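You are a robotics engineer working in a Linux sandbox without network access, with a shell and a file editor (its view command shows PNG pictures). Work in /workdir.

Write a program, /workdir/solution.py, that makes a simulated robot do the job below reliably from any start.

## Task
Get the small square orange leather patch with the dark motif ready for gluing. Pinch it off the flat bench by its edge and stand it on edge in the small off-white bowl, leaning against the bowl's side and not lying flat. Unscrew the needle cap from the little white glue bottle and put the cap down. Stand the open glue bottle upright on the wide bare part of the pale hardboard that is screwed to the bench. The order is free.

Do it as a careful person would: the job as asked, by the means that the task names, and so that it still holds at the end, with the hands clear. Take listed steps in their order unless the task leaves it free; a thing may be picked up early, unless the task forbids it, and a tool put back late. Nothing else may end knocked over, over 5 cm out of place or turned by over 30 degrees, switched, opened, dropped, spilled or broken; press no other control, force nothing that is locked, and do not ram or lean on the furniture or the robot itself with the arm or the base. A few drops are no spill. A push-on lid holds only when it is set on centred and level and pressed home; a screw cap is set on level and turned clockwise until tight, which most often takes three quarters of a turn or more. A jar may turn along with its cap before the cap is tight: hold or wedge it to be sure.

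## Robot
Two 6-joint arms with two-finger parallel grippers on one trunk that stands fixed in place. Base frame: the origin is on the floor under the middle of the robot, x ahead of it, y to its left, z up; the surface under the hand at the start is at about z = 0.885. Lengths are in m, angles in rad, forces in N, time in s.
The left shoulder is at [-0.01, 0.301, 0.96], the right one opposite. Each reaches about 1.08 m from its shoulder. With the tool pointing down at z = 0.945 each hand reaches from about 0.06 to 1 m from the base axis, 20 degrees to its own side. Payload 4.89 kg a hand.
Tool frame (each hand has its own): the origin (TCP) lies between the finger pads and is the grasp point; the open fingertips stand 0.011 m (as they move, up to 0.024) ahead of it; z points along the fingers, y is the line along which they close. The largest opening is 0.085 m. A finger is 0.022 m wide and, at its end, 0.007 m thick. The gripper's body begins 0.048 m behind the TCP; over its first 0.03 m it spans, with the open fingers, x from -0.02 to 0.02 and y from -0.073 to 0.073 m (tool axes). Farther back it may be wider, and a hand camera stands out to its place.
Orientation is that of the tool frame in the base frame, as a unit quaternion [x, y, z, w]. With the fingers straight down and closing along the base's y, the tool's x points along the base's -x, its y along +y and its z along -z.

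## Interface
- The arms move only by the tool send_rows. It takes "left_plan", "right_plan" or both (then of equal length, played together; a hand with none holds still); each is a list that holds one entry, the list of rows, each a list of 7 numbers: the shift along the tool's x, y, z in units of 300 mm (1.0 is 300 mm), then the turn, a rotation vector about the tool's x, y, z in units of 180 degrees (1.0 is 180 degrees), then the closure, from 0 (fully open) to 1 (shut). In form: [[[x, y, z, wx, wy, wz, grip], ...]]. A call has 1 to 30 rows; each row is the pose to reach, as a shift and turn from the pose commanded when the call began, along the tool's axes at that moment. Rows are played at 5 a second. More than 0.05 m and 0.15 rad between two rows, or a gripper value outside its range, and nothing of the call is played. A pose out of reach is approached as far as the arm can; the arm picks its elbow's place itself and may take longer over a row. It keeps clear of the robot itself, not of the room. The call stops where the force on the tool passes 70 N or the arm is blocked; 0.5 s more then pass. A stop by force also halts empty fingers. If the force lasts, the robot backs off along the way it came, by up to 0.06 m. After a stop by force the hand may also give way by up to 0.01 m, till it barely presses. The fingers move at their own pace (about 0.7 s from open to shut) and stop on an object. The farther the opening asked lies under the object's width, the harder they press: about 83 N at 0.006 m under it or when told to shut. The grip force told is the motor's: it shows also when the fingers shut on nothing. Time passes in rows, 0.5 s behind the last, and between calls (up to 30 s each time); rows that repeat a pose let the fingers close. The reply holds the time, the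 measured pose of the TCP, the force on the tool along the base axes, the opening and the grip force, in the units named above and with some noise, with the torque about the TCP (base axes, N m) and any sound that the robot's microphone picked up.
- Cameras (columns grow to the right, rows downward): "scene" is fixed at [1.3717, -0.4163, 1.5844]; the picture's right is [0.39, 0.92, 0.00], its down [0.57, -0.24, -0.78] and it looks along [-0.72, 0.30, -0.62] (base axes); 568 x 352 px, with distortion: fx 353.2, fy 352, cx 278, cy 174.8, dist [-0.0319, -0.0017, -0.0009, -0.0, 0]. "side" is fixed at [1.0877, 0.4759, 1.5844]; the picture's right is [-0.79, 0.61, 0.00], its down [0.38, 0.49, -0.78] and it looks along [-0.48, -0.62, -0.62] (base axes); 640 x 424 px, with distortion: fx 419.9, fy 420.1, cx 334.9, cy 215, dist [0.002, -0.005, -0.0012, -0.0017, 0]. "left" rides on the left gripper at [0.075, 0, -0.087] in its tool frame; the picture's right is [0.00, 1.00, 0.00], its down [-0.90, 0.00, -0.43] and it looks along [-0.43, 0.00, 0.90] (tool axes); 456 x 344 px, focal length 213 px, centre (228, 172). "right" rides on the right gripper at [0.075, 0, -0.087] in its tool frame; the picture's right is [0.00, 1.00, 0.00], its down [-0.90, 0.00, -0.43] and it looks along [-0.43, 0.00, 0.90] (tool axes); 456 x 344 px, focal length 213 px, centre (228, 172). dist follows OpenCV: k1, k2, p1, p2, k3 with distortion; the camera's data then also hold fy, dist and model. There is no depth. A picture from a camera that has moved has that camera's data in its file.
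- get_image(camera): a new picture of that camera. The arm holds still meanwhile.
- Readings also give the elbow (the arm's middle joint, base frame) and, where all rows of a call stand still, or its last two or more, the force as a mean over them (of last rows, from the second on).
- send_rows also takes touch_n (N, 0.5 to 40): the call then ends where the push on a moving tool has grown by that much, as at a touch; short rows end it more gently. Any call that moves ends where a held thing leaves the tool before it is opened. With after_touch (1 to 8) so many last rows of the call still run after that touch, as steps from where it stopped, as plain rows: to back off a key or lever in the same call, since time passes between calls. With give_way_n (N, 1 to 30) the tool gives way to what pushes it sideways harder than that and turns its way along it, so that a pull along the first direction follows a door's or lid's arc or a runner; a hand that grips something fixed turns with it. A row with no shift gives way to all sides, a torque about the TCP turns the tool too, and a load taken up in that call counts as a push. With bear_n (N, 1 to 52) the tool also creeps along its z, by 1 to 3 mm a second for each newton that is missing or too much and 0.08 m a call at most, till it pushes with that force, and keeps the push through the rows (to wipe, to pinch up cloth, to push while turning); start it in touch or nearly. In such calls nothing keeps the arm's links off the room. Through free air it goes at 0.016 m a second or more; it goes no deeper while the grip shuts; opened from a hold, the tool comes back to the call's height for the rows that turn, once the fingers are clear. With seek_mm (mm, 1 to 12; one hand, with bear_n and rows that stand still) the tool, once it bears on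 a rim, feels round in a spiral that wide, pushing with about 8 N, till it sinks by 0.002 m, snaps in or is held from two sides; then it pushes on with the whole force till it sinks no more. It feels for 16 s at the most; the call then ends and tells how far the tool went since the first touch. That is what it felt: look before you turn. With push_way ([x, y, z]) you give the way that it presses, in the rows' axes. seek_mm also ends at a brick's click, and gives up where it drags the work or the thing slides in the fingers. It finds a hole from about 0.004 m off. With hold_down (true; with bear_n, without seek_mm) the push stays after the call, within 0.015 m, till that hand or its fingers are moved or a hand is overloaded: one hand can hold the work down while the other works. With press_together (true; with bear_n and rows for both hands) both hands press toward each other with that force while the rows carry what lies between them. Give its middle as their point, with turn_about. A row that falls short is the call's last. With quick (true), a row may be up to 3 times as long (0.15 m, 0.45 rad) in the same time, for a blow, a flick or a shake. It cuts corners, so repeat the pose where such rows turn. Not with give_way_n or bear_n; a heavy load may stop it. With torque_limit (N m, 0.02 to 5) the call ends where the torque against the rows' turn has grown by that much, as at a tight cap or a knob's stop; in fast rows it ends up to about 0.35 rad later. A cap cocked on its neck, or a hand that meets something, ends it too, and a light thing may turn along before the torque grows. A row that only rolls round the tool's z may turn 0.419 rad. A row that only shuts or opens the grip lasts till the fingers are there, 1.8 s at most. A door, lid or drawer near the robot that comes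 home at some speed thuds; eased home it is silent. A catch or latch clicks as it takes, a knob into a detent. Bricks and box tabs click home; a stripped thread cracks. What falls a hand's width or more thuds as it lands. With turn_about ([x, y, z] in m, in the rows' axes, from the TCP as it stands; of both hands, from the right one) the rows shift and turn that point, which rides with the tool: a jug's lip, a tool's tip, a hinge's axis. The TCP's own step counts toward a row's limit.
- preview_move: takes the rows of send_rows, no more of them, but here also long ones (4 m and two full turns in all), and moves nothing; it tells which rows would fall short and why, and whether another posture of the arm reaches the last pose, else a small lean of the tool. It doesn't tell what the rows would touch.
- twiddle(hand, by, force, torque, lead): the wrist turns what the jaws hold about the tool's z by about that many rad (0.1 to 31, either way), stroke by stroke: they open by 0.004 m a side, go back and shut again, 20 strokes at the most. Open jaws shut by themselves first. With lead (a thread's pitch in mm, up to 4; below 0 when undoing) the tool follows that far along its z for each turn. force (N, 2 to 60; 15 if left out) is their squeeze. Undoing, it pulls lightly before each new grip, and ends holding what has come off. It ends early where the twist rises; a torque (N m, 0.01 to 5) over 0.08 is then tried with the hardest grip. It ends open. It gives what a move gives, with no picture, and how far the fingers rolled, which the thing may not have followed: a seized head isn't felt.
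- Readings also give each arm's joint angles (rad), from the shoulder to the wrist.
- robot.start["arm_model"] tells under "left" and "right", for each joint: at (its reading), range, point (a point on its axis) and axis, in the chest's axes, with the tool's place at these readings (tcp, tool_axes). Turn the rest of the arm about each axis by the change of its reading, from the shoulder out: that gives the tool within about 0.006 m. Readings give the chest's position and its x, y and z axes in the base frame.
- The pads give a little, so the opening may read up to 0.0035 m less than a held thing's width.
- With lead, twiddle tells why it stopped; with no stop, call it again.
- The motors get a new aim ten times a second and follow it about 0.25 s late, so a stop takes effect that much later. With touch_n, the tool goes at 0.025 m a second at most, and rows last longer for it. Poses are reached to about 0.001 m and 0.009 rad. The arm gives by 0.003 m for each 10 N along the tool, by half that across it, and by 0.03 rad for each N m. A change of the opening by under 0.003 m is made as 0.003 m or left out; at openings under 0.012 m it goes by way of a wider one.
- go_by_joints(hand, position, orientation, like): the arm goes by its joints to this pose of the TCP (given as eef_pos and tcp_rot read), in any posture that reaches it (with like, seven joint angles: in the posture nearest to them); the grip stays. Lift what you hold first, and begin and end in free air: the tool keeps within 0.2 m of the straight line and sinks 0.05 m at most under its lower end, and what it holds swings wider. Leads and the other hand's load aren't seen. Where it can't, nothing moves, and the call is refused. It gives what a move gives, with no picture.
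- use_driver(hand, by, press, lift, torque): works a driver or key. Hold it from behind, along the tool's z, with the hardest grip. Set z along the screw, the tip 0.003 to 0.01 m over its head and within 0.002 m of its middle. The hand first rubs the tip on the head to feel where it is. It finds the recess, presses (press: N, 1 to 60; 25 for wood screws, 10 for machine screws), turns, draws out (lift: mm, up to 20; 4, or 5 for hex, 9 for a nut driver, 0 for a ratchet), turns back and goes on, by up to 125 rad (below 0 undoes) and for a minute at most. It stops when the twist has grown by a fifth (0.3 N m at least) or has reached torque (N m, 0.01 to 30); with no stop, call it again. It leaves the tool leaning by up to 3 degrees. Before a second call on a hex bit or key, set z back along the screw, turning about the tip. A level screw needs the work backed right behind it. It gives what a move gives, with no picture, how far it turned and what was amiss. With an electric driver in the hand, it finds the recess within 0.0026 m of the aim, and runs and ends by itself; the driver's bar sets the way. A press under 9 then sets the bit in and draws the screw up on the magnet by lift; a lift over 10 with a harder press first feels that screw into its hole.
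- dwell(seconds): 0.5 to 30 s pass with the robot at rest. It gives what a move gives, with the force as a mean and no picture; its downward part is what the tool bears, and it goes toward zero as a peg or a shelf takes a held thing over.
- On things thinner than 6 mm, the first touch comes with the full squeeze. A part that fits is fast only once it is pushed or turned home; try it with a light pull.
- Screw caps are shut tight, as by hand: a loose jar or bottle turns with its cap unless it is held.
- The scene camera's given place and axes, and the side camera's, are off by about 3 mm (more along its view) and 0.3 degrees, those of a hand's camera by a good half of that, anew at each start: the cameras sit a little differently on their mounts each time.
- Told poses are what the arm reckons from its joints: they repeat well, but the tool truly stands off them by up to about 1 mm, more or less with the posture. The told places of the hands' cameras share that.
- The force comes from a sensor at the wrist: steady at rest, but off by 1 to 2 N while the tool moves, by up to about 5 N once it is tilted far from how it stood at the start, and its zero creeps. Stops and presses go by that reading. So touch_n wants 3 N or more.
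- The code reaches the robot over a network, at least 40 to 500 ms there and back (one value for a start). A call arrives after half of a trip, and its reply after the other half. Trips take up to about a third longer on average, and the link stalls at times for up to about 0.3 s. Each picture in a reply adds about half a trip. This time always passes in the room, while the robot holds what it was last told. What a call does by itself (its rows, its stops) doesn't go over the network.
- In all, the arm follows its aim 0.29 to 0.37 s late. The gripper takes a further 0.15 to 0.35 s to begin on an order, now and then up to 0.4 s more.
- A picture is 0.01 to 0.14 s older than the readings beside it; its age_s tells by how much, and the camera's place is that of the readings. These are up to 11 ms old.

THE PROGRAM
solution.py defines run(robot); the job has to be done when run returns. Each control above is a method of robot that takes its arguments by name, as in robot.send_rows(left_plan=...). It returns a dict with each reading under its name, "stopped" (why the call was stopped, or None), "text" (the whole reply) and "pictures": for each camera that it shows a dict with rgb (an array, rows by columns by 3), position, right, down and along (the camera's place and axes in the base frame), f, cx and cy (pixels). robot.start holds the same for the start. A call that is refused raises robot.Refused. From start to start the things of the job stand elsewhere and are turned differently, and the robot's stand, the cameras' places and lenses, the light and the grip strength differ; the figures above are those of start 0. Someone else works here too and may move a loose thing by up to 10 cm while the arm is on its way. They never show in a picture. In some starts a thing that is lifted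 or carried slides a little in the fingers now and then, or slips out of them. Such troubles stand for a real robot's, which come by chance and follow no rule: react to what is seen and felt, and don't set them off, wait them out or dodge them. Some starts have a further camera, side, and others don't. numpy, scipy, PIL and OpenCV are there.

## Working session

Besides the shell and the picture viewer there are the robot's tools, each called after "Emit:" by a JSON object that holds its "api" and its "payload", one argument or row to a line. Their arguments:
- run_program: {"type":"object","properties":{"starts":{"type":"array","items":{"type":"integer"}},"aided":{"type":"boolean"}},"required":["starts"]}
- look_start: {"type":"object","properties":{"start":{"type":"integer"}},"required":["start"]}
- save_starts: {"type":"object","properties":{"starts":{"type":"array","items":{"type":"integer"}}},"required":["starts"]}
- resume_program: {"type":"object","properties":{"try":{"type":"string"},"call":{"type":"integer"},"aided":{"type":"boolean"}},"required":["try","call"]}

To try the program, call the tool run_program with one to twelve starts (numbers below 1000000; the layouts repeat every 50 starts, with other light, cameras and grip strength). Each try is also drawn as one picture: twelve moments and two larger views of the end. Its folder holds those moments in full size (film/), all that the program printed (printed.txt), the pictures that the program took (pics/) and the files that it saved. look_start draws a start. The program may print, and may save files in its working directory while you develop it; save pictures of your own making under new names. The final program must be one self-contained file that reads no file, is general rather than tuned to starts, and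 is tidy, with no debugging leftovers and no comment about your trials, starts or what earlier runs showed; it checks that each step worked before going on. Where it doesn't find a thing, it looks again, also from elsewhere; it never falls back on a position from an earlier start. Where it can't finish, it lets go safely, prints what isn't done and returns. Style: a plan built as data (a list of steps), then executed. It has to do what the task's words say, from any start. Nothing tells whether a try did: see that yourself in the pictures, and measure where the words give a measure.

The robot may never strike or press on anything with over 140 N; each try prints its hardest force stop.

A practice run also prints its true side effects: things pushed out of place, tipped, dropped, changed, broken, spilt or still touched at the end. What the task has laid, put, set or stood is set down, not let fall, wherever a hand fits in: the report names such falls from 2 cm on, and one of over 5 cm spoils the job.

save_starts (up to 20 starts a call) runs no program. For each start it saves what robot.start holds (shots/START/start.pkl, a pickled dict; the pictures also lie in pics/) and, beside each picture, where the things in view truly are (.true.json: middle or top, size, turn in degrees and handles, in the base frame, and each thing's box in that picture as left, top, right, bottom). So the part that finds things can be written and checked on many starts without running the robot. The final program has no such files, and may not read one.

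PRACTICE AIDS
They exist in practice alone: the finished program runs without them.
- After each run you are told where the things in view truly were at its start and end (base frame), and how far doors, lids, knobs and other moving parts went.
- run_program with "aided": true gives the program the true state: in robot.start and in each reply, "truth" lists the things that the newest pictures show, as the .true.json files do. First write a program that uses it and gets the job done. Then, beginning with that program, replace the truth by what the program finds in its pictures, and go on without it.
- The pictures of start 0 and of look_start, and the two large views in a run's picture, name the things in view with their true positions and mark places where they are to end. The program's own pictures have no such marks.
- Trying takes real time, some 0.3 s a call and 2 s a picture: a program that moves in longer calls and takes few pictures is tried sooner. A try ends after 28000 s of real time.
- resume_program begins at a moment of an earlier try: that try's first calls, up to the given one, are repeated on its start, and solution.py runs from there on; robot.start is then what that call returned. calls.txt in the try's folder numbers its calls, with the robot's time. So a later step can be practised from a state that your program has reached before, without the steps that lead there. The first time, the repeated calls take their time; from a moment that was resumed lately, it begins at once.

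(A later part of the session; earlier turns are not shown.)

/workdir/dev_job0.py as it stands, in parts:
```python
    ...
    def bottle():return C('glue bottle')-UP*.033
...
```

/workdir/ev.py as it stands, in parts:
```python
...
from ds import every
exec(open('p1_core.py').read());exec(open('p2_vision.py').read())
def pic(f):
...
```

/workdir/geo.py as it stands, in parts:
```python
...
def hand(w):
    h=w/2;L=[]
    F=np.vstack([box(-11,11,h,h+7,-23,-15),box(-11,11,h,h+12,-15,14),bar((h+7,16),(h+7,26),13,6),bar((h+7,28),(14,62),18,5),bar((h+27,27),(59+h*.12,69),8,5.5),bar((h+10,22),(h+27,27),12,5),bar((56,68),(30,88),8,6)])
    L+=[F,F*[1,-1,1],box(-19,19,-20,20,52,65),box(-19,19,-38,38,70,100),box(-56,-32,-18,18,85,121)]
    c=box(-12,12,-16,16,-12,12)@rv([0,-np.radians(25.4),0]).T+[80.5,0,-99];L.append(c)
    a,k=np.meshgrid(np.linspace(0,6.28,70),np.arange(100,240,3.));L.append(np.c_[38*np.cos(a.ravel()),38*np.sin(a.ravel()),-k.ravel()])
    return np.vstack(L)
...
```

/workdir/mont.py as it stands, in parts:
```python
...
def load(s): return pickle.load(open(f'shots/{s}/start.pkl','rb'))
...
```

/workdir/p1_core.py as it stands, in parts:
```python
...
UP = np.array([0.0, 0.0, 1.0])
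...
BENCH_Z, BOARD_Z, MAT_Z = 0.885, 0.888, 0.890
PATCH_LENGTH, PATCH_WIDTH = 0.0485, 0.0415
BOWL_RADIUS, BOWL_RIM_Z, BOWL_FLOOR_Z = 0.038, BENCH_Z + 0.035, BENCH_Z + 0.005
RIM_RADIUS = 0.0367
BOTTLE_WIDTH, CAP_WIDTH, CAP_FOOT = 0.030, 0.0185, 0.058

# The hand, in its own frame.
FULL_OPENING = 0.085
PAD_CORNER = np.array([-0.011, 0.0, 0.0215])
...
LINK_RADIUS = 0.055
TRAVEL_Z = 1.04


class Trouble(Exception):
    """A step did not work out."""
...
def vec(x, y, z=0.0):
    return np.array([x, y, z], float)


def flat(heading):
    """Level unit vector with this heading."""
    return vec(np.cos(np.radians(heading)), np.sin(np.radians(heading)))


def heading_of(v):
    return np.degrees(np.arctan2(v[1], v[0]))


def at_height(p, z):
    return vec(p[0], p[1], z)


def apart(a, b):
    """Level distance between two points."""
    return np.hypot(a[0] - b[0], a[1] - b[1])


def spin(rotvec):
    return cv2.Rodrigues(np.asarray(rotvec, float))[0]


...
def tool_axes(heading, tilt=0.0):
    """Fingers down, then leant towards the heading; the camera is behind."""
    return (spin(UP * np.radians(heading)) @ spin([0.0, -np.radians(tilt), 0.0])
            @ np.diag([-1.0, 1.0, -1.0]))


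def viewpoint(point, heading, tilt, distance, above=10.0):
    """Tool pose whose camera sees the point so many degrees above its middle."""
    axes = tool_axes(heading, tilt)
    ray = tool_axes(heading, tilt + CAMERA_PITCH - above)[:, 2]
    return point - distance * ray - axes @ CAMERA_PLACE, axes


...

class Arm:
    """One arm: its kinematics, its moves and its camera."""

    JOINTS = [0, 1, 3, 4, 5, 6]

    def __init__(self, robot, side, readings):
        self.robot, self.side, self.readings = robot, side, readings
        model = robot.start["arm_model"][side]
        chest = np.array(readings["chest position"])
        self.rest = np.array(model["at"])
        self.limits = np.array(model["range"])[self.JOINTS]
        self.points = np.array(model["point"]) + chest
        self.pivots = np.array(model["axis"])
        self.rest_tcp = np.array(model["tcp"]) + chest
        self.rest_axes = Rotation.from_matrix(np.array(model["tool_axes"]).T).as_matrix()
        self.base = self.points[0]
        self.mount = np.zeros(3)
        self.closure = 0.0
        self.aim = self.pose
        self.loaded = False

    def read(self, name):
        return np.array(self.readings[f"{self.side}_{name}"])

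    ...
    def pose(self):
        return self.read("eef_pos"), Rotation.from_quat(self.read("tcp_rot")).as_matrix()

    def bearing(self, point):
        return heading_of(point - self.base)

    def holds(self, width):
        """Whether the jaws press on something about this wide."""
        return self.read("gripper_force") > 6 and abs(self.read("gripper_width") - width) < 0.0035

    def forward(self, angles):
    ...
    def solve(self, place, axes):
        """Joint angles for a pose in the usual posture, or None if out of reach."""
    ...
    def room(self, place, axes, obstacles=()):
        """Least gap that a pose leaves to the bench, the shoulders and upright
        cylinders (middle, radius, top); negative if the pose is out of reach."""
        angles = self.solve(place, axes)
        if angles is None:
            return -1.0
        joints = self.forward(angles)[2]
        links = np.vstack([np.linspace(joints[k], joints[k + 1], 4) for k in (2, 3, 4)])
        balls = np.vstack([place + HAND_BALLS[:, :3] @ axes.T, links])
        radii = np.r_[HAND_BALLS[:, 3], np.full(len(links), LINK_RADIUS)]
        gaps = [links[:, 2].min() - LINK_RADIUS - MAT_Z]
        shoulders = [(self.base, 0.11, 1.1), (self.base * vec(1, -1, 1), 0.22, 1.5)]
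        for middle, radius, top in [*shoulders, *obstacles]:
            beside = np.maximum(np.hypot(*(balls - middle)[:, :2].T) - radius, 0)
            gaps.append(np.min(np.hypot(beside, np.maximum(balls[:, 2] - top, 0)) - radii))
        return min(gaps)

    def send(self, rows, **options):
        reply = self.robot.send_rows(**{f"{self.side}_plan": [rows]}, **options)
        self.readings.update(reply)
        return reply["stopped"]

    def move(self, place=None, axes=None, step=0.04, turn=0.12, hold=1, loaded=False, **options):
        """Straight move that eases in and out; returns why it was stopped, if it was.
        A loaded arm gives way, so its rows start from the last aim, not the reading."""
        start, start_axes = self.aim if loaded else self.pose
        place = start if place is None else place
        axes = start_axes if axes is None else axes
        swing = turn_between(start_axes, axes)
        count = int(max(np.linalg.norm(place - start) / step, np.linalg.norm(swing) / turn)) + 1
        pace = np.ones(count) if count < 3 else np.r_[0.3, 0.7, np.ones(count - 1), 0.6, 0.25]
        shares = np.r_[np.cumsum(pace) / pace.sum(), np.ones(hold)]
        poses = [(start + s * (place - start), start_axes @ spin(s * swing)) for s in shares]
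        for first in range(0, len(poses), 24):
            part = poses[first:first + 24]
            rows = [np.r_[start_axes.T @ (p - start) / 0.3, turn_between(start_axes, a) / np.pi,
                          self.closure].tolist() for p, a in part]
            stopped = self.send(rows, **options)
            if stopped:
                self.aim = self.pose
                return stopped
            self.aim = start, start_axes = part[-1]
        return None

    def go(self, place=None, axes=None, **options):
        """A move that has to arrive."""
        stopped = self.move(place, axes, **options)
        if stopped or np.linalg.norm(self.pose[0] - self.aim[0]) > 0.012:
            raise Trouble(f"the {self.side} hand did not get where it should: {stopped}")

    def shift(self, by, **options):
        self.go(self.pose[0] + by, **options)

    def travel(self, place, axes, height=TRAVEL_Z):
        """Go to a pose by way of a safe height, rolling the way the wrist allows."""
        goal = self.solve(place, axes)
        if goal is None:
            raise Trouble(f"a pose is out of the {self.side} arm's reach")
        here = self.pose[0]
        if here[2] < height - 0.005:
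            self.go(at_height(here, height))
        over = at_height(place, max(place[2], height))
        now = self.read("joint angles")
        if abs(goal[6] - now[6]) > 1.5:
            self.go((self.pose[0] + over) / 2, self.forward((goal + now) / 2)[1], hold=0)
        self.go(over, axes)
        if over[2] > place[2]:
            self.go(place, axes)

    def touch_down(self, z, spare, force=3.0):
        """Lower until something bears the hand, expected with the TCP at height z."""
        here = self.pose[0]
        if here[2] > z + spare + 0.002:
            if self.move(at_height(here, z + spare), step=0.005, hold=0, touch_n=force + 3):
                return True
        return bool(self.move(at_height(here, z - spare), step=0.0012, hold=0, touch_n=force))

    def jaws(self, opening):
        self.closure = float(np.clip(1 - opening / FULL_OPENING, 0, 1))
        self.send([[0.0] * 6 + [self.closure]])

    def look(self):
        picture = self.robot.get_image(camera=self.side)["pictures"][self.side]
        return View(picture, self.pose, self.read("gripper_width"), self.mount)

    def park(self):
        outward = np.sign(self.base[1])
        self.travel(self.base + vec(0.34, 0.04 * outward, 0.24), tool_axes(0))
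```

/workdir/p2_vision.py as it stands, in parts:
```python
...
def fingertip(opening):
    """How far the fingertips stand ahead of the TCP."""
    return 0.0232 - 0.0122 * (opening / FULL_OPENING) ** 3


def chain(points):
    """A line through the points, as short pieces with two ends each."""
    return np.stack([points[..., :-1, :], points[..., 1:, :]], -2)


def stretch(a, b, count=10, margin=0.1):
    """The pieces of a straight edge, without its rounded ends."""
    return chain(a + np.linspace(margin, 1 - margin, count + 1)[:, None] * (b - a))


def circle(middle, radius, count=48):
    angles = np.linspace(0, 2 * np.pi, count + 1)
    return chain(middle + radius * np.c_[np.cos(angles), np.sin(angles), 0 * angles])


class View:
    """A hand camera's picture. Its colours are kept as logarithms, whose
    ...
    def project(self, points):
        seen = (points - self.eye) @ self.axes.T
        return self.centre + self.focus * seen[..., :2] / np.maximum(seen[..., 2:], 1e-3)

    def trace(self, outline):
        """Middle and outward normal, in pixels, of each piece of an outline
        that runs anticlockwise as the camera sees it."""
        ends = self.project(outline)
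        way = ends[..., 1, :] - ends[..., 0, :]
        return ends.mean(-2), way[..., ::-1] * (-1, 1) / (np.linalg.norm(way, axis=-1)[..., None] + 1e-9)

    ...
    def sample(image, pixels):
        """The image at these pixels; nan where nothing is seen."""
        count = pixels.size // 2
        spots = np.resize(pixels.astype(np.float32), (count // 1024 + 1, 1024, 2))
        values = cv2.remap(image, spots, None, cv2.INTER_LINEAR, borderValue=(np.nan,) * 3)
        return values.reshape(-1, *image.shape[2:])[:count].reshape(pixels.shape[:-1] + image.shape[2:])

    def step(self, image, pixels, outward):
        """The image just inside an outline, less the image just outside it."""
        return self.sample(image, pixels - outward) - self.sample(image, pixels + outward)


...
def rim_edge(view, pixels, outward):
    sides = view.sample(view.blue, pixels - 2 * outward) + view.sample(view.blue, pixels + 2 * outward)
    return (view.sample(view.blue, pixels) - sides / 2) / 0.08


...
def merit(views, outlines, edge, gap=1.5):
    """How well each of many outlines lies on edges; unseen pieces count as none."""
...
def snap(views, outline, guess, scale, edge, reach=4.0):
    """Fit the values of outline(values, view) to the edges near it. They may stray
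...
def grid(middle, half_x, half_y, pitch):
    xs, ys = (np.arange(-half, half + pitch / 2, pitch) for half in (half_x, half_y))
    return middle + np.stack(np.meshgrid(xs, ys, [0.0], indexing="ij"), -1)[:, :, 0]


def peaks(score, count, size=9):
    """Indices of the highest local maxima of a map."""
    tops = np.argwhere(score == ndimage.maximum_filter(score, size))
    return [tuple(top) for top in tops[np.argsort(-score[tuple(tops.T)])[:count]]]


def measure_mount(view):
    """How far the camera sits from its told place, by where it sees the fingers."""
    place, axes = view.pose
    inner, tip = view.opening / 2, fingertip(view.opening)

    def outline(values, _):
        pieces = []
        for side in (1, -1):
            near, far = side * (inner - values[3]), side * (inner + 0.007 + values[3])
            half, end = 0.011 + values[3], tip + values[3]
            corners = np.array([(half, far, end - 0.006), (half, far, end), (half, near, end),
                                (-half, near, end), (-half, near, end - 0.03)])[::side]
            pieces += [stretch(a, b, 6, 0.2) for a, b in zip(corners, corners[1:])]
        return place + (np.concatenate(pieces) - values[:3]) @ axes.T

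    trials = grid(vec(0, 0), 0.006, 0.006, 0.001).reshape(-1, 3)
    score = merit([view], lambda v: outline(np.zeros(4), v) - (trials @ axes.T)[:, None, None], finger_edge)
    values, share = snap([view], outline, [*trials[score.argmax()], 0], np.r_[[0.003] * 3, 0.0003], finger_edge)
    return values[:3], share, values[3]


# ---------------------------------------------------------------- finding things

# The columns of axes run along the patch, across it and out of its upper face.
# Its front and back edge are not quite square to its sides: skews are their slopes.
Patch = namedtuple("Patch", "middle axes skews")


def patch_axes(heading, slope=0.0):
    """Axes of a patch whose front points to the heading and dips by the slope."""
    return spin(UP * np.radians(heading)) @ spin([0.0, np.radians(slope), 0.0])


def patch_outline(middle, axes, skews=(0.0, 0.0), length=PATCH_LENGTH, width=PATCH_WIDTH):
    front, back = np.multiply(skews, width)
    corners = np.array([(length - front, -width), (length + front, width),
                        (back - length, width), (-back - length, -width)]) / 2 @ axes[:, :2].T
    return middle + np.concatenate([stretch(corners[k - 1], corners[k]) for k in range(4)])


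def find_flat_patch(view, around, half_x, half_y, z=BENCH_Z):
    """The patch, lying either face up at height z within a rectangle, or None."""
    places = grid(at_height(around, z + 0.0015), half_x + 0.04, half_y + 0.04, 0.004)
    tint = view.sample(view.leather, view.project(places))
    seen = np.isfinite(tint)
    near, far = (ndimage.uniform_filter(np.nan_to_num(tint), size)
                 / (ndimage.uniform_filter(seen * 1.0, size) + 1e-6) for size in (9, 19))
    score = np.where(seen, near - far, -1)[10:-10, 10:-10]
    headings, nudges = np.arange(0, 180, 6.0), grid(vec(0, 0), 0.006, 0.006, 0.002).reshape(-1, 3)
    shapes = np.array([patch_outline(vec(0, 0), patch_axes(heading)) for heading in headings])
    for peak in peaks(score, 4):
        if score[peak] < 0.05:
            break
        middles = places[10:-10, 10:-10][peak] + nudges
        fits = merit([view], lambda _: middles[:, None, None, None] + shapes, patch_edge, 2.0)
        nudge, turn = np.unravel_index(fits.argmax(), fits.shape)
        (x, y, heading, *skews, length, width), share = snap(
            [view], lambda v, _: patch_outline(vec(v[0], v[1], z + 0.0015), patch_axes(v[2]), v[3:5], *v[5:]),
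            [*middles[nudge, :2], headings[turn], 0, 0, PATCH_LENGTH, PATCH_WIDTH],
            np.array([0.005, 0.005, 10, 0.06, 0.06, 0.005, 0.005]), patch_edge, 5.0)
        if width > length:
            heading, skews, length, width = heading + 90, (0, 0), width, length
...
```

```bash
cd /workdir && python3 - <<'E'
s=open('p1_core.py').read()
s=s.replace('''        return self.read("gripper_force") > 6 and abs(self.read("gripper_width") - width) < 0.0035
''','''        return self.read("gripper_force") > 6 and abs(self.read("gripper_width") - width) < 0.004
''')
s=s.replace('''        shoulders = [(self.base, 0.11, 1.1), (self.base * vec(1, -1, 1), 0.22, 1.5)]
        for middle, radius, top in [*shoulders, *obstacles]:''','''        trunk = [(self.base, 0.11, 1.1), (self.base * vec(1, -1, 1), 0.22, 1.5), (vec(-0.1, 0), 0.04, 2.0)]
        for middle, radius, top in [*trunk, *obstacles]:''')
s=s.replace('leaves to the bench, the shoulders and upright','leaves to the bench, the trunk and upright')
s=s.replace('''        reply = self.robot.send_rows(**{f"{self.side}_plan": [rows]}, **options)
''','''        try:
            reply = self.robot.send_rows(**{f"{self.side}_plan": [rows]}, **options)
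        except self.robot.Refused as refusal:
            raise Trouble(f"a move was refused: {refusal}") from refusal
''')
s=s.replace("        self.loaded = False\n","        self.load = None\n").replace("loaded=False","strained=False").replace("if loaded else","if strained else").replace("A loaded arm","A strained arm")
s=s.replace('''        outward = np.sign(self.base[1])
        self.travel(self.base + vec(0.34, 0.04 * outward, 0.24), tool_axes(0))
''','''        place = self.base + vec(0.34, 0.04 * np.sign(self.base[1]), 0.24)
        if np.linalg.norm(self.pose[0] - place) > 0.02:
            self.travel(place, tool_axes(0))

    def let_go(self):
        """Set down what the hand holds, open it and draw it back."""
        if self.load:
            if self.load.home:
                self.travel(self.load.home[0] + UP * 0.045, self.load.home[1], CARRY_Z)
            self.move(at_height(self.pose[0], BENCH_Z + 0.01), step=0.003, hold=0, touch_n=4)
            self.jaws(self.load.width + 0.012)
            self.load = None
        place, axes = self.pose
        if place[2] < TRAVEL_Z - 0.005:
            self.move(place - axes[:, 2] * 0.06, step=0.01)
''')
s=s.replace('''TRAVEL_Z = 1.04
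''','''TRAVEL_Z, CARRY_Z = 1.04, 0.982
''')
s=s.replace('''class Arm:
''','''# What a hand holds: its width, and the pose to take it back to if it can't be set down anywhere.
Load = namedtuple("Load", "width home")


class Arm:
''')
open('p1_core.py','w').write(s)

s=open('p2_vision.py').read()
s=s.replace("    return values[:3], share, values[3]\n","    return values[:3] if share > 0.85 else None\n")
s=s.replace('''by where it sees the fingers."""''','''by where it sees the fingers; or None.
    A fourth value takes up the blur, which makes the fingers look stouter or slimmer."""''')
s=s[:s.index('# ---------------------------------------------------------------- finding things')]
s+='''# ---------------------------------------------------------------- finding things

def find_mat_corner(view):
    """The near right corner of the grey cutting mat, or None."""
    places = grid(vec(0.55, -0.28, MAT_Z), 0.30, 0.30, 0.004)
    warm = view.sample(view.warm, view.project(places))
    score = 0.0
    for axis in (0, 1):
        drop = np.nan_to_num(np.clip((np.roll(warm, 2, axis) - np.roll(warm, -2, axis)) / 0.2, 0, 1))
        drop = ndimage.uniform_filter1d(drop, 25, 1 - axis, mode="constant")
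        score = score + np.roll(drop, -13, 1 - axis) - 0.5 * np.roll(drop, 13, 1 - axis)

    def outline(values, _):
        corner = vec(*values, MAT_Z)
        return np.concatenate([stretch(corner + vec(0, 0.15), corner, 20),
                               stretch(corner, corner + vec(0.1, 0), 20)])

    best = peaks(score, 1)[0]
    (x, y), share = snap([view], outline, places[best][:2], np.array([0.01, 0.01]), mat_edge)
    return vec(x, y, MAT_Z) if score[best] > 1.55 and share > 0.8 else None


def is_bare(view, middle, radius):
    """Whether only plain, pale board is seen around a place."""
    places = grid(middle, radius, radius, 0.003)
    pixels = view.project(places[np.linalg.norm(places - middle, axis=-1) < radius])
    tint = view.sample(view.leather, pixels)
    odd = sum(np.abs(view.step(view.blue, pixels, np.array(way))) for way in ((1.5, 0), (0, 1.5))) > 0.2
    return np.mean(odd | ~(np.abs(tint - np.nanmedian(tint)) < 0.15)) < 0.04


# Height and radius along the parts of the bottle.
BODY = np.array([(0.003, 0.015), (0.049, 0.015), (0.053, 0.0135), (0.056, 0.0105)])
CAPPED = (BODY, np.array([(0.059, 0.0093), (0.068, 0.0093)]), np.array([(0.070, 0.0062), (0.080, 0.002)]))
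UNCAPPED = (BODY, np.array([(0.059, 0.007), (0.066, 0.007)]))


def bottle_outline(foot, view, parts):
    """Outline of an upright bottle, or of one at each of many feet, as this view sees it."""
    sight = view.eye - foot
    rise, distance = sight[..., 2:], np.linalg.norm(sight[..., :2], axis=-1, keepdims=True)
    facing = np.arctan2(sight[..., 1:2], sight[..., :1])

    def line(height, radius, angle):
        offsets = np.broadcast_arrays(radius * np.cos(facing + angle), radius * np.sin(facing + angle), height)
        return chain(foot[..., None, :] + np.stack(offsets, -1))

    pieces = [line(0.0015, 0.0138, np.linspace(-1.0, 1.0, 7))]
    for part in parts:
        height = np.linspace(part[0, 0], part[-1, 0], int(np.ptp(part[:, 0]) / 0.003) + 2)
        radius = np.interp(height, *part.T)
        grazing = np.arccos(np.clip((radius + np.gradient(radius, height) * (rise - height)) / distance, -0.95, 0.95))
        pieces += [line(height, radius, grazing), line(height, radius, -grazing)[..., ::-1, :]]
    return np.concatenate(pieces, -3)


def whiteness(view, feet):
    """How light and colourless the upper half of a bottle at each foot would be."""
    colour = view.sample(view.colour, view.project(feet[..., None, :] + np.arange(0.035, 0.06, 0.004)[:, None] * UP))
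    light = colour.mean(-1) - np.nanmedian(view.colour[::8, ::8])
    return np.nan_to_num(np.clip(0.6 + light - 3 * np.ptp(colour, axis=-1), -0.5, 1)).mean(-1)


def find_bottle(views, around, half, parts):
    """The foot of the upright bottle within a square around a place, or None."""
    places = grid(around, half, half, min(np.linalg.norm(around - view.eye) for view in views) / 100)
    places = places.reshape(-1, 3)
    white = np.min([whiteness(view, places) for view in views], 0)
    likely = np.argsort(-white)[:3000]
    fits = merit(views, lambda view: bottle_outline(places[likely], view, parts), bottle_edge)
    best = np.argmax(fits + 0.3 * white[likely])
    (x, y), share = snap(views, lambda v, view: bottle_outline(vec(*v, around[2]), view, parts),
                         places[likely[best], :2], np.array([0.005, 0.005]), bottle_edge, 3.0)
    return vec(x, y, around[2]) if fits[best] > 0.7 and share > 0.5 else None


def mouth_is_open(view, foot):
    """Whether the dark inside of the bottle shows from above."""
    mouth, shoulder = (np.nanmedian(view.sample(view.blue, view.trace(circle(foot + UP * z, radius))[0]))
                       for z, radius in ((0.066, 0.002), (0.052, 0.013)))
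    return shoulder - mouth > 0.55


def find_bowl(view, around, half):
    """The middle of the bowl's rim, a bright ring with grey inside it; or None."""
    around, ring = at_height(around, BOWL_RIM_Z), circle(vec(0, 0), RIM_RADIUS, 32)
    places = grid(around, half, half, np.linalg.norm(around - view.eye) / 150)

    def score_of(middles):
        pixels, outward = view.trace(middles[:, None, None] + ring)
        bright = np.clip(rim_edge(view, pixels, outward), -0.5, 1)
        greyer = np.clip(-view.step(view.warm, pixels, 4 * outward) / 0.12, -0.5, 1)
        return np.nan_to_num(bright + greyer).sum(-1) / np.maximum(np.isfinite(bright + greyer).sum(-1), 22)

    score = np.array([score_of(row) for row in places])
    for peak in peaks(score, 3):
        (x, y, radius), share = snap([view], lambda v, _: circle(vec(v[0], v[1], BOWL_RIM_Z), v[2]),
                                     [*places[peak][:2], RIM_RADIUS], np.array([0.005, 0.005, 0.001]), rim_edge, 3.0)
        if score[peak] > 1.0 and share > 0.7 and abs(radius - RIM_RADIUS) < 0.002:
            return vec(x, y, BOWL_RIM_Z)
    return None


# The columns of axes run along the patch, across it and out of its upper face.
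# Its front and back edge are not quite square to its sides: skews are their slopes.
Patch = namedtuple("Patch", "middle axes skews")


def patch_axes(heading, slope=0.0):
    """Axes of a patch whose front points to the heading and dips by the slope."""
    return spin(UP * np.radians(heading)) @ spin([0.0, np.radians(slope), 0.0])


def patch_outline(middle, axes, skews=(0.0, 0.0), length=PATCH_LENGTH, width=PATCH_WIDTH):
    front, back = np.multiply(skews, width)
    corners = np.array([(length - front, -width), (length + front, width),
                        (back - length, width), (-back - length, -width)]) / 2 @ axes[:, :2].T
    return middle + np.concatenate([stretch(corners[k - 1], corners[k]) for k in range(4)])


def find_flat_patch(view, around, half):
    """The patch, lying either face up within a square around a place; or None."""
    z = around[2] + 0.0015
    places = grid(at_height(around, z), half + 0.04, half + 0.04, 0.004)
    tint = view.sample(view.leather, view.project(places))
    seen = np.isfinite(tint)
    near, far = (ndimage.uniform_filter(np.nan_to_num(tint), size)
                 / (ndimage.uniform_filter(seen * 1.0, size) + 1e-6) for size in (9, 19))
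    score, places = np.where(seen, near - far, -1)[10:-10, 10:-10], places[10:-10, 10:-10]
    headings, nudges = np.arange(0, 180, 6.0), grid(vec(0, 0), 0.006, 0.006, 0.002).reshape(-1, 3)
    shapes = np.array([patch_outline(vec(0, 0), patch_axes(heading)) for heading in headings])
    for peak in peaks(score, 8):
        middles = places[peak] + nudges
        fits = merit([view], lambda _: middles[:, None, None, None] + shapes, patch_edge, 2.0)
        nudge, turn = np.unravel_index(fits.argmax(), fits.shape)
        (x, y, heading, *skews, length, width), share = snap(
            [view], lambda v, _: patch_outline(vec(v[0], v[1], z), patch_axes(v[2]), v[3:5], *v[5:]),
            [*middles[nudge, :2], headings[turn], 0, 0, PATCH_LENGTH, PATCH_WIDTH],
            np.array([0.005, 0.005, 10, 0.06, 0.06, 0.005, 0.005]), patch_edge, 5.0)
        if width > length:
            heading, skews, length, width = heading + 90, (0, 0), width, length
        if share > 0.75 and abs(length - PATCH_LENGTH) < 0.005 and abs(width - PATCH_WIDTH) < 0.004:
            return Patch(vec(x, y, around[2] + 0.001), patch_axes(heading), tuple(skews))
    return None


def find_held_patch(view, held):
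    """Where the patch now sits in the tool's frame, given how it was taken; or None.
    It can slide between the pads and swing about the line from one pad to the other."""
    place, axes = view.pose

    def shifted(values):
        swing = spin([0.0, np.radians(values[3]), 0.0])
        middle = PAD_CORNER + swing @ (held.middle + held.axes @ values[:3] - PAD_CORNER)
        return Patch(middle, swing @ held.axes @ spin(UP * np.radians(values[4])), held.skews)

    def outline(values, _):
        patch = shifted(values)
        return place + patch_outline(patch.middle + patch.axes[:, 2] * 0.0005, *patch[1:]) @ axes.T

    trials = [(slide, side, 0, swing, 0) for slide in np.arange(-0.009, 0.01, 0.003)
              for side in (-0.002, 0, 0.002) for swing in range(-24, 25, 6)]
    fits = merit([view], lambda _: np.array([outline(trial, _) for trial in trials]), patch_edge, 2.0)
    values, share = snap([view], outline, trials[np.argmax(fits - 0.001 * np.abs(trials)[:, 3])],
                         np.array([0.004, 0.002, 0.0003, 6, 3]), patch_edge, 5.0)
    return shifted(values) if share > 0.65 else None


def leather_in_bowl(view, bowl):
    """Whether something of the patch's colour shows inside the bowl's rim."""
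    places = grid(bowl, 0.033, 0.033, 0.0015)
    tint = view.sample(view.leather, view.project(places[np.linalg.norm(places - bowl, axis=-1) < 0.033]))
    return np.mean(tint > np.nanpercentile(tint, 20) + 0.3) > 0.04


def find_leaning_patch(view, bowl):
    """Heading and slope of the patch if it stands on its edge against the bowl's side, or None."""
    def outline(values, _):
        heading, slope, back, side, roll, *skews = values
        axes = patch_axes(heading, slope)
        foot = at_height(bowl, BOWL_FLOOR_Z + 0.0005) - flat(heading) * back + axes[:, 1] * side
        return patch_outline(foot - axes[:, 0] * PATCH_LENGTH / 2, axes @ spin(UP * np.radians(roll)), skews)

    trials = [(heading, slope, RIM_CONTACT - (BOWL_RIM_Z - BOWL_FLOOR_Z) / np.tan(np.radians(slope)), 0, 0, 0, 0)
              for heading in range(0, 360, 8) for slope in range(40, 81, 4)]
    fits = merit([view], lambda _: np.array([outline(trial, _) for trial in trials]), patch_edge, 2.5)
    values, share = snap([view], outline, trials[fits.argmax()],
                         np.array([8, 6, 0.003, 0.002, 3, 0.05, 0.05]), patch_edge, 5.0)
    return values[:2] if share > 0.6 else None
'''
open('p2_vision.py','w').write(s)
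s=open('p1_core.py').read()
s=s.replace("RIM_RADIUS = 0.0367\n","RIM_RADIUS = 0.0367\nRIM_CONTACT = 0.0253  # from the bowl's middle to a patch whose sides rest on the rim\n")
open('p1_core.py','w').write(s)
E
cat > p3_job.py <<'E'
# ---------------------------------------------------------------- the workplace

# Places are taken from the mat's corner, once that is found.
SPOTS = [vec(0.10, -0.075), vec(0.125, -0.075), vec(0.10, -0.10), vec(0.15, -0.075)]
CAP_BESIDE = vec(0.08, 0.0)
BOTTLE_AREAS = [vec(0.36, 0.38), vec(0.17, 0.42), vec(0.17, 0.12), vec(0.12, -0.08)]
LEVER_PUNCH = vec(0.19, -0.37)
STRIP_MIDDLE = -0.17

LOOKOUTS = [("right", 0.35, -0.33), ("left", 0.35, 0.15), ("right", 0.35, -0.08), ("right", 0.35, -0.55),
            ("left", 0.35, 0.40), ("right", 0.55, -0.20), ("left", 0.55, 0.15)]
HOLD_HEADING = -58
PINCH_TILT, PINCH_BEHIND, STAND_SLOPE, LEAST_SLOPE = 55, 0.012, 79, 52


class Job:
    """The two arms, and what is known of the things."""

    def __init__(self, robot):
        readings = dict(robot.start)
        self.left, self.right = Arm(robot, "left", readings), Arm(robot, "right", readings)
        self.arms = (self.right, self.left)
        self.arm = self.right
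        self.corner = self.spot = self.bottle = self.bowl = self.patch = self.held = None
        self.capped, self.bowl_filled, self.lean_heading = True, False, None

    @property
    def bottle_parts(self):
        return CAPPED if self.capped else UNCAPPED

    def use(self, arm):
        """Work with this arm, with the other one out of its way."""
        (self.left if arm is self.right else self.right).park()
        self.arm = arm
        return arm

    def on_surface(self, point):
        x, y, _ = point - self.corner
        return at_height(point, BENCH_Z if x < -0.012 or y < -0.2 else MAT_Z if min(x, y) > 0 else BOARD_Z)

    def obstacles(self, bowl=True):
        things = [(self.corner + LEVER_PUNCH, 0.08, 1.45), (self.spot + CAP_BESIDE / 2, 0.07, 0.99)]
        return things + [(self.bowl, BOWL_RADIUS, BOWL_RIM_Z)] * bowl

    def lookouts(self):
        """Views of the bench from above, from one place after another."""
        for side, x, y in LOOKOUTS:
            arm = self.use(getattr(self, side))
            arm.travel(vec(x, y, 1.28), tool_axes(0))
            yield arm.look()


def check_cameras(job):
    for arm in job.arms:
        job.use(arm).jaws(0.05)
        for outward in (0.2, 0.05, 0.32):
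            arm.travel(vec(0.36, outward * np.sign(arm.base[1]), TRAVEL_Z), tool_axes(0, -25))
            mount = measure_mount(arm.look())
            if mount is not None:
                arm.mount = arm.mount + mount
                break


def find_spot(job):
    job.corner = next((corner for corner in map(find_mat_corner, job.lookouts()) if corner is not None), None)
    if job.corner is None:
        raise Trouble("the cutting mat beside the hardboard is not in view")
    spots = [at_height(job.corner + offset, BOARD_Z) for offset in SPOTS]
    job.use(job.right).travel(*viewpoint(spots[0] + CAP_BESIDE / 2, 0, 0, 0.3, above=12), 1.1)
    view = job.right.look()
    job.spot = next((spot for spot in spots
                     if is_bare(view, spot, 0.04) and is_bare(view, spot + CAP_BESIDE, 0.025)), None)
    if job.spot is None:
        raise Trouble("no bare place shows on the hardboard")


def spot_is_known(job):
    return job.spot is not None


# ---------------------------------------------------------------- the bottle

def locate_bottle(job):
    arm = job.use(job.left)
    last_seen = [] if job.bottle is None else [job.bottle]
    for area in last_seen + [job.corner + offset for offset in BOTTLE_AREAS]:
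        views = []
        for turn in (27, -18):
            arm.travel(*viewpoint(at_height(area, 0.93), arm.bearing(area) + turn, 30, 0.33))
            views.append(arm.look())
        job.bottle = find_bottle(views, job.on_surface(area), 0.18, job.bottle_parts)
        if job.bottle is not None:
            return
    raise Trouble("the bottle is not seen standing anywhere")


def grip_bottle(job, grasp, axes, opening):
    """Bring the left hand to the bottle, making sure on the way that it is still there."""
    arm = job.use(job.left)
    arm.jaws(0.046)
    arm.travel(grasp - axes[:, 2] * 0.1, axes)
    for back, options in ((0.06, {}), (0.035, {"step": 0.008}), (0.0, {"step": 0.005, "touch_n": 6})):
        arm.go(grasp - axes[:, 2] * back, axes, **options)
        seen = find_bottle([arm.look()], job.bottle, 0.02, job.bottle_parts)
        if seen is None or apart(seen, job.bottle) > 0.016 or abs((seen - job.bottle) @ axes[:, 1]) > 0.005:
            raise Trouble("the bottle is no longer where it was seen")
    arm.jaws(opening)
    arm.load = Load(BOTTLE_WIDTH, None)
    if not arm.holds(BOTTLE_WIDTH):
        raise Trouble("the left hand did not get hold of the bottle")


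def pick_bottle(job):
    axes = tool_axes(job.left.bearing(job.bottle) - 5, 45)
    grip_bottle(job, job.bottle + UP * 0.038 - axes[:, 2] * 0.012, axes, 0.0265)


def stand_bottle(job):
    """Carry the bottle low, round the things at the back of the mat, and set it down."""
    arm = job.left
    place, axes = arm.pose
    foot = axes.T @ (job.bottle - place)
    axes = tool_axes(HOLD_HEADING, 45)
    down = job.spot - axes @ foot
    lifted = place + vec(-0.01, 0.005, 0.022)
    clear = vec(min(lifted[0], job.corner[0] + 0.19), lifted[1] + 0.02, lifted[2])
    try:
        arm.go(lifted, step=0.01)
        arm.go(clear, step=0.03)
        arm.go(down + UP * 0.022, axes, step=0.03)
    finally:
        job.bottle = job.on_surface(arm.pose[0] + arm.pose[1] @ foot)
    if not arm.holds(BOTTLE_WIDTH):
        raise Trouble("the bottle slipped out of the hand")
    if not arm.touch_down(down[2], 0.012):
        raise Trouble("the bottle did not meet the hardboard")
    release_bottle(job)


def release_bottle(job):
    job.left.jaws(0.046)
    job.left.load = None
    job.left.shift(-job.left.pose[1][:, 2] * 0.07, step=0.01)


def bottle_is_on_board(job):
    """Look down on the spot from three sides; this also tells whether the bottle is open."""
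    arm, views = job.use(job.right), []
    for heading in (-148, -58, 32):
        arm.travel(job.spot + UP * 0.16, tool_axes(heading), 1.045)
        views.append(arm.look())
    foot = find_bottle(views, job.spot, 0.04, (BODY,))
    if foot is None:
        return False
    job.bottle = foot
    job.capped = sum(mouth_is_open(view, foot) for view in views) < 2
    return apart(foot, job.spot) < 0.03


def hold_bottle(job):
    """Grip the bottle low down, which leaves room for the other hand above."""
    grasp = job.bottle - flat(HOLD_HEADING) * 0.019 + UP * 0.0285
    grip_bottle(job, grasp, tool_axes(HOLD_HEADING, 50), 0.026)


def unscrew_cap(job):
    """Turn the cap stroke by stroke, until a light pull no longer lifts the other hand."""
    left, right = job.left, job.right
    back, forth = tool_axes(HOLD_HEADING - 40), tool_axes(HOLD_HEADING + 40)
    right.jaws(0.028)
    right.travel(job.bottle + UP * 0.135, back, 1.1)
    right.go(job.bottle + UP * 0.083, step=0.005, touch_n=6)
    for stroke in range(1, 17):
        if stroke == 9:
            left.jaws(0.024)
        right.jaws(0.013)
        right.load = Load(CAP_WIDTH, None)
        if not (right.holds(CAP_WIDTH) and left.holds(BOTTLE_WIDTH)):
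            raise Trouble("the hands do not hold the cap and the bottle")
        grip = job.bottle + UP * (0.083 + 0.0006 * min(stroke, 6))
        right.move(grip, forth, turn=0.14, strained=True, torque_limit=2)
        level = left.pose[0][2]
        right.move(grip + UP * 0.005, strained=True, hold=3)
        if left.pose[0][2] - level < 0.001 and not right.move(grip + UP * 0.016, step=0.004, touch_n=5):
            if not right.holds(CAP_WIDTH):
                raise Trouble("the cap slipped out of the hand")
            return
        right.move(grip, strained=True)
        right.jaws(0.028)
        right.load = None
        right.move(grip, back, turn=0.14, strained=True)
    raise Trouble("the cap does not come off")


def put_cap_down(job):
    arm = job.right
    arm.go(at_height(job.spot + CAP_BESIDE, arm.pose[0][2]), tool_axes(HOLD_HEADING), step=0.02)
    if not (arm.touch_down(BOARD_Z + 0.083 - CAP_FOOT, 0.008) and arm.holds(CAP_WIDTH)):
        raise Trouble("the cap was not set on the hardboard")
    arm.jaws(0.03)
    arm.load = None
    arm.shift(UP * 0.13, step=0.015)
    arm.park()


def bottle_is_open(job):
    return bottle_is_on_board(job) and not job.capped


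# ---------------------------------------------------------------- the patch

def survey(job, patch=True):
    """Find the bowl and, if asked, the patch lying on the bench."""
    job.bowl = job.patch = None
    for view in job.lookouts():
        middle = vec(view.eye[0] + 0.15, view.eye[1], BENCH_Z)
        if job.bowl is None:
            job.bowl = find_bowl(view, middle, 0.3)
        if patch and job.patch is None:
            job.patch = find_flat_patch(view, middle, 0.3)
        if job.bowl is not None and (job.patch or not patch):
            return
    raise Trouble(f"the {'bowl' if job.bowl is None else 'patch'} is not seen on the bench")


def pinch_pose(patch, heading):
    """The hand comes from behind the patch, camera up, so that the lower corners of its pads reach the bench."""
    axes = tool_axes(heading + 180, -PINCH_TILT)
    return patch.middle - UP * 0.001 - flat(heading) * PINCH_BEHIND - axes @ PAD_CORNER, axes


def over_bowl_pose(bowl, heading):
    """With the fingers down just short of the bowl, the camera looks straight into it."""
    return at_height(bowl, CARRY_Z) - flat(heading) * 0.06, tool_axes(heading + 180)


def lean_headings(job, arm):
    """The ways that the patch can face when this arm leans it in the bowl, the easiest first."""
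    options = []
    for heading in range(0, 360, 20):
        axes = tool_axes(heading + 180, STAND_SLOPE - PINCH_TILT)
        poses = [(at_height(job.bowl, z), axes) for z in (0.94, 1.0)] + [over_bowl_pose(job.bowl, heading)]
        room = min(arm.room(*pose, job.obstacles(bowl=False)) for pose in poses)
        if room > 0.01:
            roll = arm.solve(*poses[0])[6]
            options.append((abs(roll - arm.read("joint angles")[6]) + abs(roll) - 30 * min(room, 0.06), heading))
    return [heading for _, heading in sorted(options)]


def best_pinch(job, arms, patch):
    """The arm and the way to come at the patch that leave most room, or None."""
    options = []
    for arm in arms:
        for heading in heading_of(patch.axes[:, 0]) + np.array([0, 180]):
            place, axes = pinch_pose(patch, heading)
            poses = [(place, axes), (place + UP * 0.1, axes), (at_height(place, CARRY_Z), tool_axes(heading + 180))]
            room = min(arm.room(*pose, job.obstacles()) for pose in poses)
            if room > 0.003:
                options.append((min(room, 0.025) - 0.002 * abs(arm.solve(place, axes)[6]), arm, heading))
    return max(options, key=lambda option: option[0])[1:] if options else None


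def drag_patch(job, arms):
    """Slide the patch with a fingertip to a place where there is room to pinch it."""
    start = job.patch.middle
    goals = [start + flat(way) * length for length in (0.06, 0.12) for way in range(0, 360, 30)]
    goals = [goal for goal in goals if abs(goal[0] - job.corner[0] - STRIP_MIDDLE) < 0.12
             and min(apart(p, job.bowl) for p in np.linspace(start, goal, 9)[1:]) > min(apart(start, job.bowl), 0.08)]
    for twist, goal in [(twist, goal) for twist in (0, 50, -50) for goal in goals]:
        turn = spin(UP * np.radians(twist))
        if not best_pinch(job, arms, Patch(goal, turn @ job.patch.axes, None)):
            continue
        for arm in job.arms:
            axes, lift = tool_axes(arm.bearing(start)), UP * (fingertip(0) + 0.001)
            if min(arm.room(start + lift, axes), arm.room(goal + lift, turn @ axes)) > 0:
                job.use(arm).jaws(0.0)
                arm.travel(start + lift + UP * 0.04, axes)
                if not arm.touch_down((start + lift)[2], 0.005):
                    raise Trouble("the fingertip did not meet the patch")
                arm.go(at_height(goal, arm.pose[0][2] - 0.001), turn @ axes, step=0.005, turn=0.06)
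                arm.shift(UP * 0.06, step=0.01)
                return
    raise Trouble("there is no room to pinch the patch")


def pinch_patch(job):
    """Come down on the patch, correcting by each new look, and close lightly on its edges."""
    if apart(job.patch.middle, job.bowl) < BOWL_RADIUS:
        raise Trouble("the patch lies in the bowl")
    arms = [arm for arm in job.arms if lean_headings(job, arm)]
    if not best_pinch(job, arms, job.patch):
        drag_patch(job, arms)
        survey(job)
    choice = best_pinch(job, arms, job.patch)
    if not choice:
        raise Trouble("there is no room to pinch the patch")
    arm, heading = choice
    job.use(arm).jaws(0.05)

    def look_again(leeway):
        seen = find_flat_patch(arm.look(), job.on_surface(job.patch.middle), 0.03)
        if not seen or apart(seen.middle, job.patch.middle) > leeway or abs(seen.axes[:, 0] @ flat(heading)) < 0.98:
            raise Trouble("the patch is no longer where it was seen")
        if seen.axes[:, 0] @ flat(heading) < 0:
            seen = Patch(seen.middle, seen.axes * (-1, -1, 1), seen.skews[::-1])
        job.patch = seen
        return heading_of(seen.axes[:, 0])

    place, axes = pinch_pose(job.patch, heading)
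    arm.travel(place + UP * 0.05, axes)
    for height, leeway in ((0.012, 0.015), (0.006, 0.004)):
        heading = look_again(leeway)
        place, axes = pinch_pose(job.patch, heading)
        arm.go(place + UP * height, axes, step=0.012)
    if not arm.touch_down(place[2], 0.006, force=4):
        raise Trouble("the fingers did not meet the bench")
    arm.move(arm.pose[0] - UP * 0.001)
    look_again(0.0025)
    arm.jaws(PATCH_WIDTH - 0.001)
    arm.load = Load(PATCH_WIDTH, (place, axes))
    middle = arm.pose[1].T @ (job.patch.middle - arm.pose[0])
    job.held = Patch(middle * (1, 0, 1), axes.T @ patch_axes(heading), job.patch.skews)
    arm.shift(UP * 0.018, step=0.006)
    see_held_patch(job, arm.look())


def see_held_patch(job, view):
    """The front edge of the held patch, in the tool's frame, and the angle between the patch and the bench
    when the fingers point down."""
    patch = find_held_patch(view, job.held)
    if not patch:
        job.arm.load = None
        raise Trouble("the patch is not between the fingers")
    slope = np.degrees(np.arctan2(patch.axes[2, 0], patch.axes[0, 0]))
    foot = patch.middle + patch.axes[:, 0] * PATCH_LENGTH / 2
    if abs(slope - PINCH_TILT) > 15 or np.linalg.norm(foot - PAD_CORNER) < 0.031:
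        raise Trouble("the patch has slid too far between the fingers")
    return foot, slope


def carry_patch(job):
    """Bring the patch, hanging from the fingers, to just short of the bowl."""
    arm = job.arm
    arm.go(at_height(arm.pose[0], CARRY_Z), tool_axes(heading_of(job.patch.axes[:, 0]) + 180), step=0.012, turn=0.1)
    for back in (0.0, 0.11, -0.11, 0.0, 0.11, -0.11):
        headings = lean_headings(job, arm)
        if not headings:
            raise Trouble(f"the bowl is out of the {arm.side} arm's reach")
        job.lean_heading = headings[0]
        place, axes = over_bowl_pose(job.bowl, job.lean_heading)
        arm.travel(place - flat(job.lean_heading) * back, axes, CARRY_Z)
        view = arm.look()
        see_held_patch(job, view)
        before, seen = job.bowl, find_bowl(view, at_height(view.eye, 0), 0.15)
        if seen is not None:
            job.bowl = seen
            if not back and apart(seen, before) < 0.015:
                return
            return carry_patch(job)
    raise Trouble("the bowl is no longer where it was seen")


def lean_patch(job):
    """Lower the patch into the bowl, bring it up against the side, stand it on the floor and let go."""
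    arm, way = job.arm, flat(job.lean_heading)
    foot, slope = see_held_patch(job, arm.look())
    axes = tool_axes(job.lean_heading + 180, STAND_SLOPE - slope)

    def place(back, z):
        return at_height(job.bowl, z) - way * back - axes @ foot

    def see_both():
        view = arm.look()
        now, seen = see_held_patch(job, view), find_bowl(view, job.bowl, 0.015)
        if np.linalg.norm(now[0] - foot) > 0.003:
            raise Trouble("the patch has slid between the fingers")
        if seen is None or apart(seen, job.bowl) > 0.005:
            raise Trouble("the bowl is no longer where it was seen")

    hover = BOWL_FLOOR_Z + 0.003
    arm.go(place(0.010, BOWL_RIM_Z + 0.01), axes, step=0.015, turn=0.1)
    see_both()
    arm.go(place(0.013, hover), step=0.008)
    see_both()
    arm.go(place(0.022, hover), step=0.002)
    arm.go(place(0.021, hover), step=0.002)
    if not arm.move(place(0.021, hover - 0.006), step=0.0006, hold=0, touch_n=2.5):
        raise Trouble("the patch did not meet the bowl's floor")
    arm.jaws(0.047)
    arm.load = None
    arm.shift(-axes[:, 2] * 0.045, step=0.006)


def look_into_bowl(job):
    """A view down into the bowl, wherever that is now."""
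    for _ in range(3):
        if job.bowl is None:
            survey(job, patch=False)
        for arm in sorted(job.arms, key=lambda arm: arm is not job.arm):
            headings = lean_headings(job, arm)
            if headings:
                heading = job.lean_heading if job.lean_heading in headings else headings[0]
                place, axes = over_bowl_pose(job.bowl, heading)
                job.use(arm).travel(place + UP * 0.015, axes, CARRY_Z + 0.015)
                view = arm.look()
                job.bowl = find_bowl(view, job.bowl, 0.03)
                if job.bowl is not None:
                    return view
                break
    raise Trouble("the inside of the bowl can't be seen")


def patch_leans(job):
    view = look_into_bowl(job)
    job.bowl_filled = leather_in_bowl(view, job.bowl)
    leaning = find_leaning_patch(view, job.bowl) if job.bowl_filled else None
    return leaning is not None and leaning[1] > LEAST_SLOPE


def empty_bowl(job):
    """No finger fits behind a patch that has slid flat in the bowl: tip it out,
    low over the bare bench, and put the bowl back where it stood."""
    if not job.bowl_filled:
        return
    grasp, options = at_height(job.bowl, BOWL_RIM_Z - 0.003), []
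    for arm in job.arms:
        for heading in range(0, 360, 15):
            x, y, _ = job.bowl + flat(heading) * 0.1 - job.corner
            if abs(x - STRIP_MIDDLE) < 0.1 and -0.25 < y < 0.55:
                room = min(arm.room(grasp + flat(heading) * ahead + UP * up, tool_axes(heading, tilt),
                                    job.obstacles(bowl=False))
                           for ahead, up, tilt in ((0, 0, 45), (0, 0.1, 45), (0.03, 0.02, 0),
                                                   (0.06, 0.02, -40), (0.06, 0.02, -72)))
                if room > 0:
                    options.append((min(room, 0.03) - 0.1 * abs(x - STRIP_MIDDLE), arm, heading))
    if not options:
        raise Trouble("there is no room to tip the patch out of the bowl")
    _, arm, heading = max(options, key=lambda option: option[0])
    axes = tool_axes(heading, 45)
    grasp = grasp + axes[:, 2] * 0.002
    job.use(arm).jaws(FULL_OPENING)
    arm.travel(grasp - axes[:, 2] * 0.07, axes)
    seen = find_bowl(arm.look(), job.bowl, 0.02)
    if seen is None or abs((seen - job.bowl) @ axes[:, 1]) > 0.003:
        raise Trouble("the bowl is no longer where it was seen")
    arm.go(grasp, step=0.005, touch_n=6)
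    arm.jaws(0.069)
    arm.load = Load(2 * BOWL_RADIUS, (grasp, axes))
    if not arm.holds(2 * BOWL_RADIUS):
        raise Trouble("the hand did not get hold of the bowl")
    ahead = grasp + flat(heading) * 0.06
    arm.go(grasp + UP * 0.02, step=0.006)
    arm.go(ahead + UP * 0.02, step=0.01)
    arm.go(ahead + UP * 0.018, tool_axes(heading, -72), turn=0.1, hold=5)
    arm.go(ahead + UP * 0.035, step=0.01)
    arm.go(grasp + UP * 0.025, axes, turn=0.1)
    arm.touch_down(grasp[2], 0.008)
    arm.jaws(FULL_OPENING)
    arm.load, job.bowl_filled = None, False
    arm.shift(-axes[:, 2] * 0.07, step=0.01)


# ---------------------------------------------------------------- the plan

# A goal's steps are run, from the first one again after a mishap, until its check passes.
Goal = namedtuple("Goal", "wording needs steps check tries")

BENCH = Goal("find the bare part of the hardboard", None,
             [check_cameras, find_spot], spot_is_known, 2)
BOTTLE = Goal("stand the glue bottle on the hardboard", BENCH,
              [locate_bottle, pick_bottle, stand_bottle], bottle_is_on_board, 4)
CAP = Goal("unscrew the cap and put it down", BOTTLE,
           [hold_bottle, unscrew_cap, put_cap_down, release_bottle], bottle_is_open, 3)
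PATCH = Goal("lean the patch in the bowl", BENCH,
             [empty_bowl, survey, pinch_patch, carry_patch, lean_patch], patch_leans, 8)
PLAN = [BENCH, BOTTLE, CAP, PATCH]


def attempt(job, action):
    """What the action returns; after a mishap the hands let go and the answer is False."""
    try:
        return action(job)
    except Trouble as trouble:
        print(f"{action.__name__}: {trouble}")
    for arm in job.arms:
        try:
            arm.let_go()
        except Trouble as trouble:
            print(f"letting go: {trouble}")
    return False


def reach(job, goal):
    for _ in range(goal.tries):
        all(attempt(job, step) is not False for step in goal.steps)
        if attempt(job, goal.check):
            return True
    return False


def park_arms(job):
    for arm in job.arms:
        arm.park()


def run(robot):
    job, done = Job(robot), {}
    for review in (False, True):
        for goal in PLAN:
            ready = goal.needs is None or done[goal.needs.wording]
            done[goal.wording] = ready and (review and attempt(job, goal.check) or reach(job, goal))
    attempt(job, park_arms)
    for wording, finished in done.items():
        print(f"{'done' if finished else 'NOT DONE'}: {wording}")
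E
cat > dev_log.py <<'E'


import json as _json, sys as _sys
_LOG=[];_T={};_NOTE=[]
def _look(self):
    r=self.robot.get_image(camera=self.side);f=_sys._getframe(1);names=[]
    while f and len(names)<3:names.append(f.f_code.co_name);f=f.f_back
    _T.pop('needle cap',None)
    for t in r.get('truth',[]):_T[t['name']]=t
    _LOG.append(dict(tag=names[0],via=names,side=self.side,p=self.pose[0].tolist(),R=self.pose[1].tolist(),w=float(self.read('gripper_width')),t=self.readings['t'],mount=self.mount.tolist(),
        found=[],truth={k:_T[k] for k in ('square leather patch','dye dish','glue bottle','needle cap','bare hardboard') if k in _T}))
    return View(r['pictures'][self.side],self.pose,self.read('gripper_width'),self.mount)
Arm.look=_look
def _plain(x):
    if isinstance(x,(tuple,list)):return [_plain(y) for y in x]
    return np.asarray(x).tolist() if x is not None else None
def _wrap(name):
    f=globals()[name]
    def g(*a,**k):
        r=f(*a,**k);_LOG[-1]['found'].append([name,_plain(r),_plain(a[1]) if len(a)>1 else None])
        if name=='find_leaning_patch':print('lean',None if r is None else round(r[1]),_T.get('square leather patch',{}).get('tilt',''))
        return r
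    globals()[name]=g
for _n in 'measure_mount find_mat_corner is_bare find_bottle mouth_is_open find_bowl find_flat_patch find_held_patch leather_in_bowl find_leaning_patch'.split():_wrap(_n)
_CALLS=[];_send=Arm.send
def _logsend(self,rows,**o):
    s=_send(self,rows,**o);f=_sys._getframe(1)
    while f.f_code.co_name in('move','go','shift','travel','touch_down','jaws','park'):f=f.f_back
    _CALLS.append([round(self.readings['t'],1),f.f_code.co_name,f.f_lineno,self.side[0],len(rows),s,self.pose[0].round(4).tolist(),float(self.read('gripper_width')),float(self.read('gripper_force')),self.read('contact_force').tolist()])
    return s
Arm.send=_logsend
_run=run
def run(robot):
    try:_run(robot)
    finally:_json.dump(_LOG,open('log.json','w'));_json.dump(_CALLS,open('moves.json','w'))
E
cat > mk.sh <<'E'
#!/bin/bash
# ./mk.sh [extra files]  -> solution.py
cd /workdir; python3 - "$@" <<'P'
import sys
open('solution.py','w').write('\n\n\n'.join(open(f).read().strip('\n') for f in ['p1_core.py','p2_vision.py','p3_job.py']+sys.argv[1:])+'\n')
P
python3 -c "import solution"
E
chmod +x mk.sh; ./mk.sh dev_log.py; wc -l solution.py
```

```text
1180 solution.py
```

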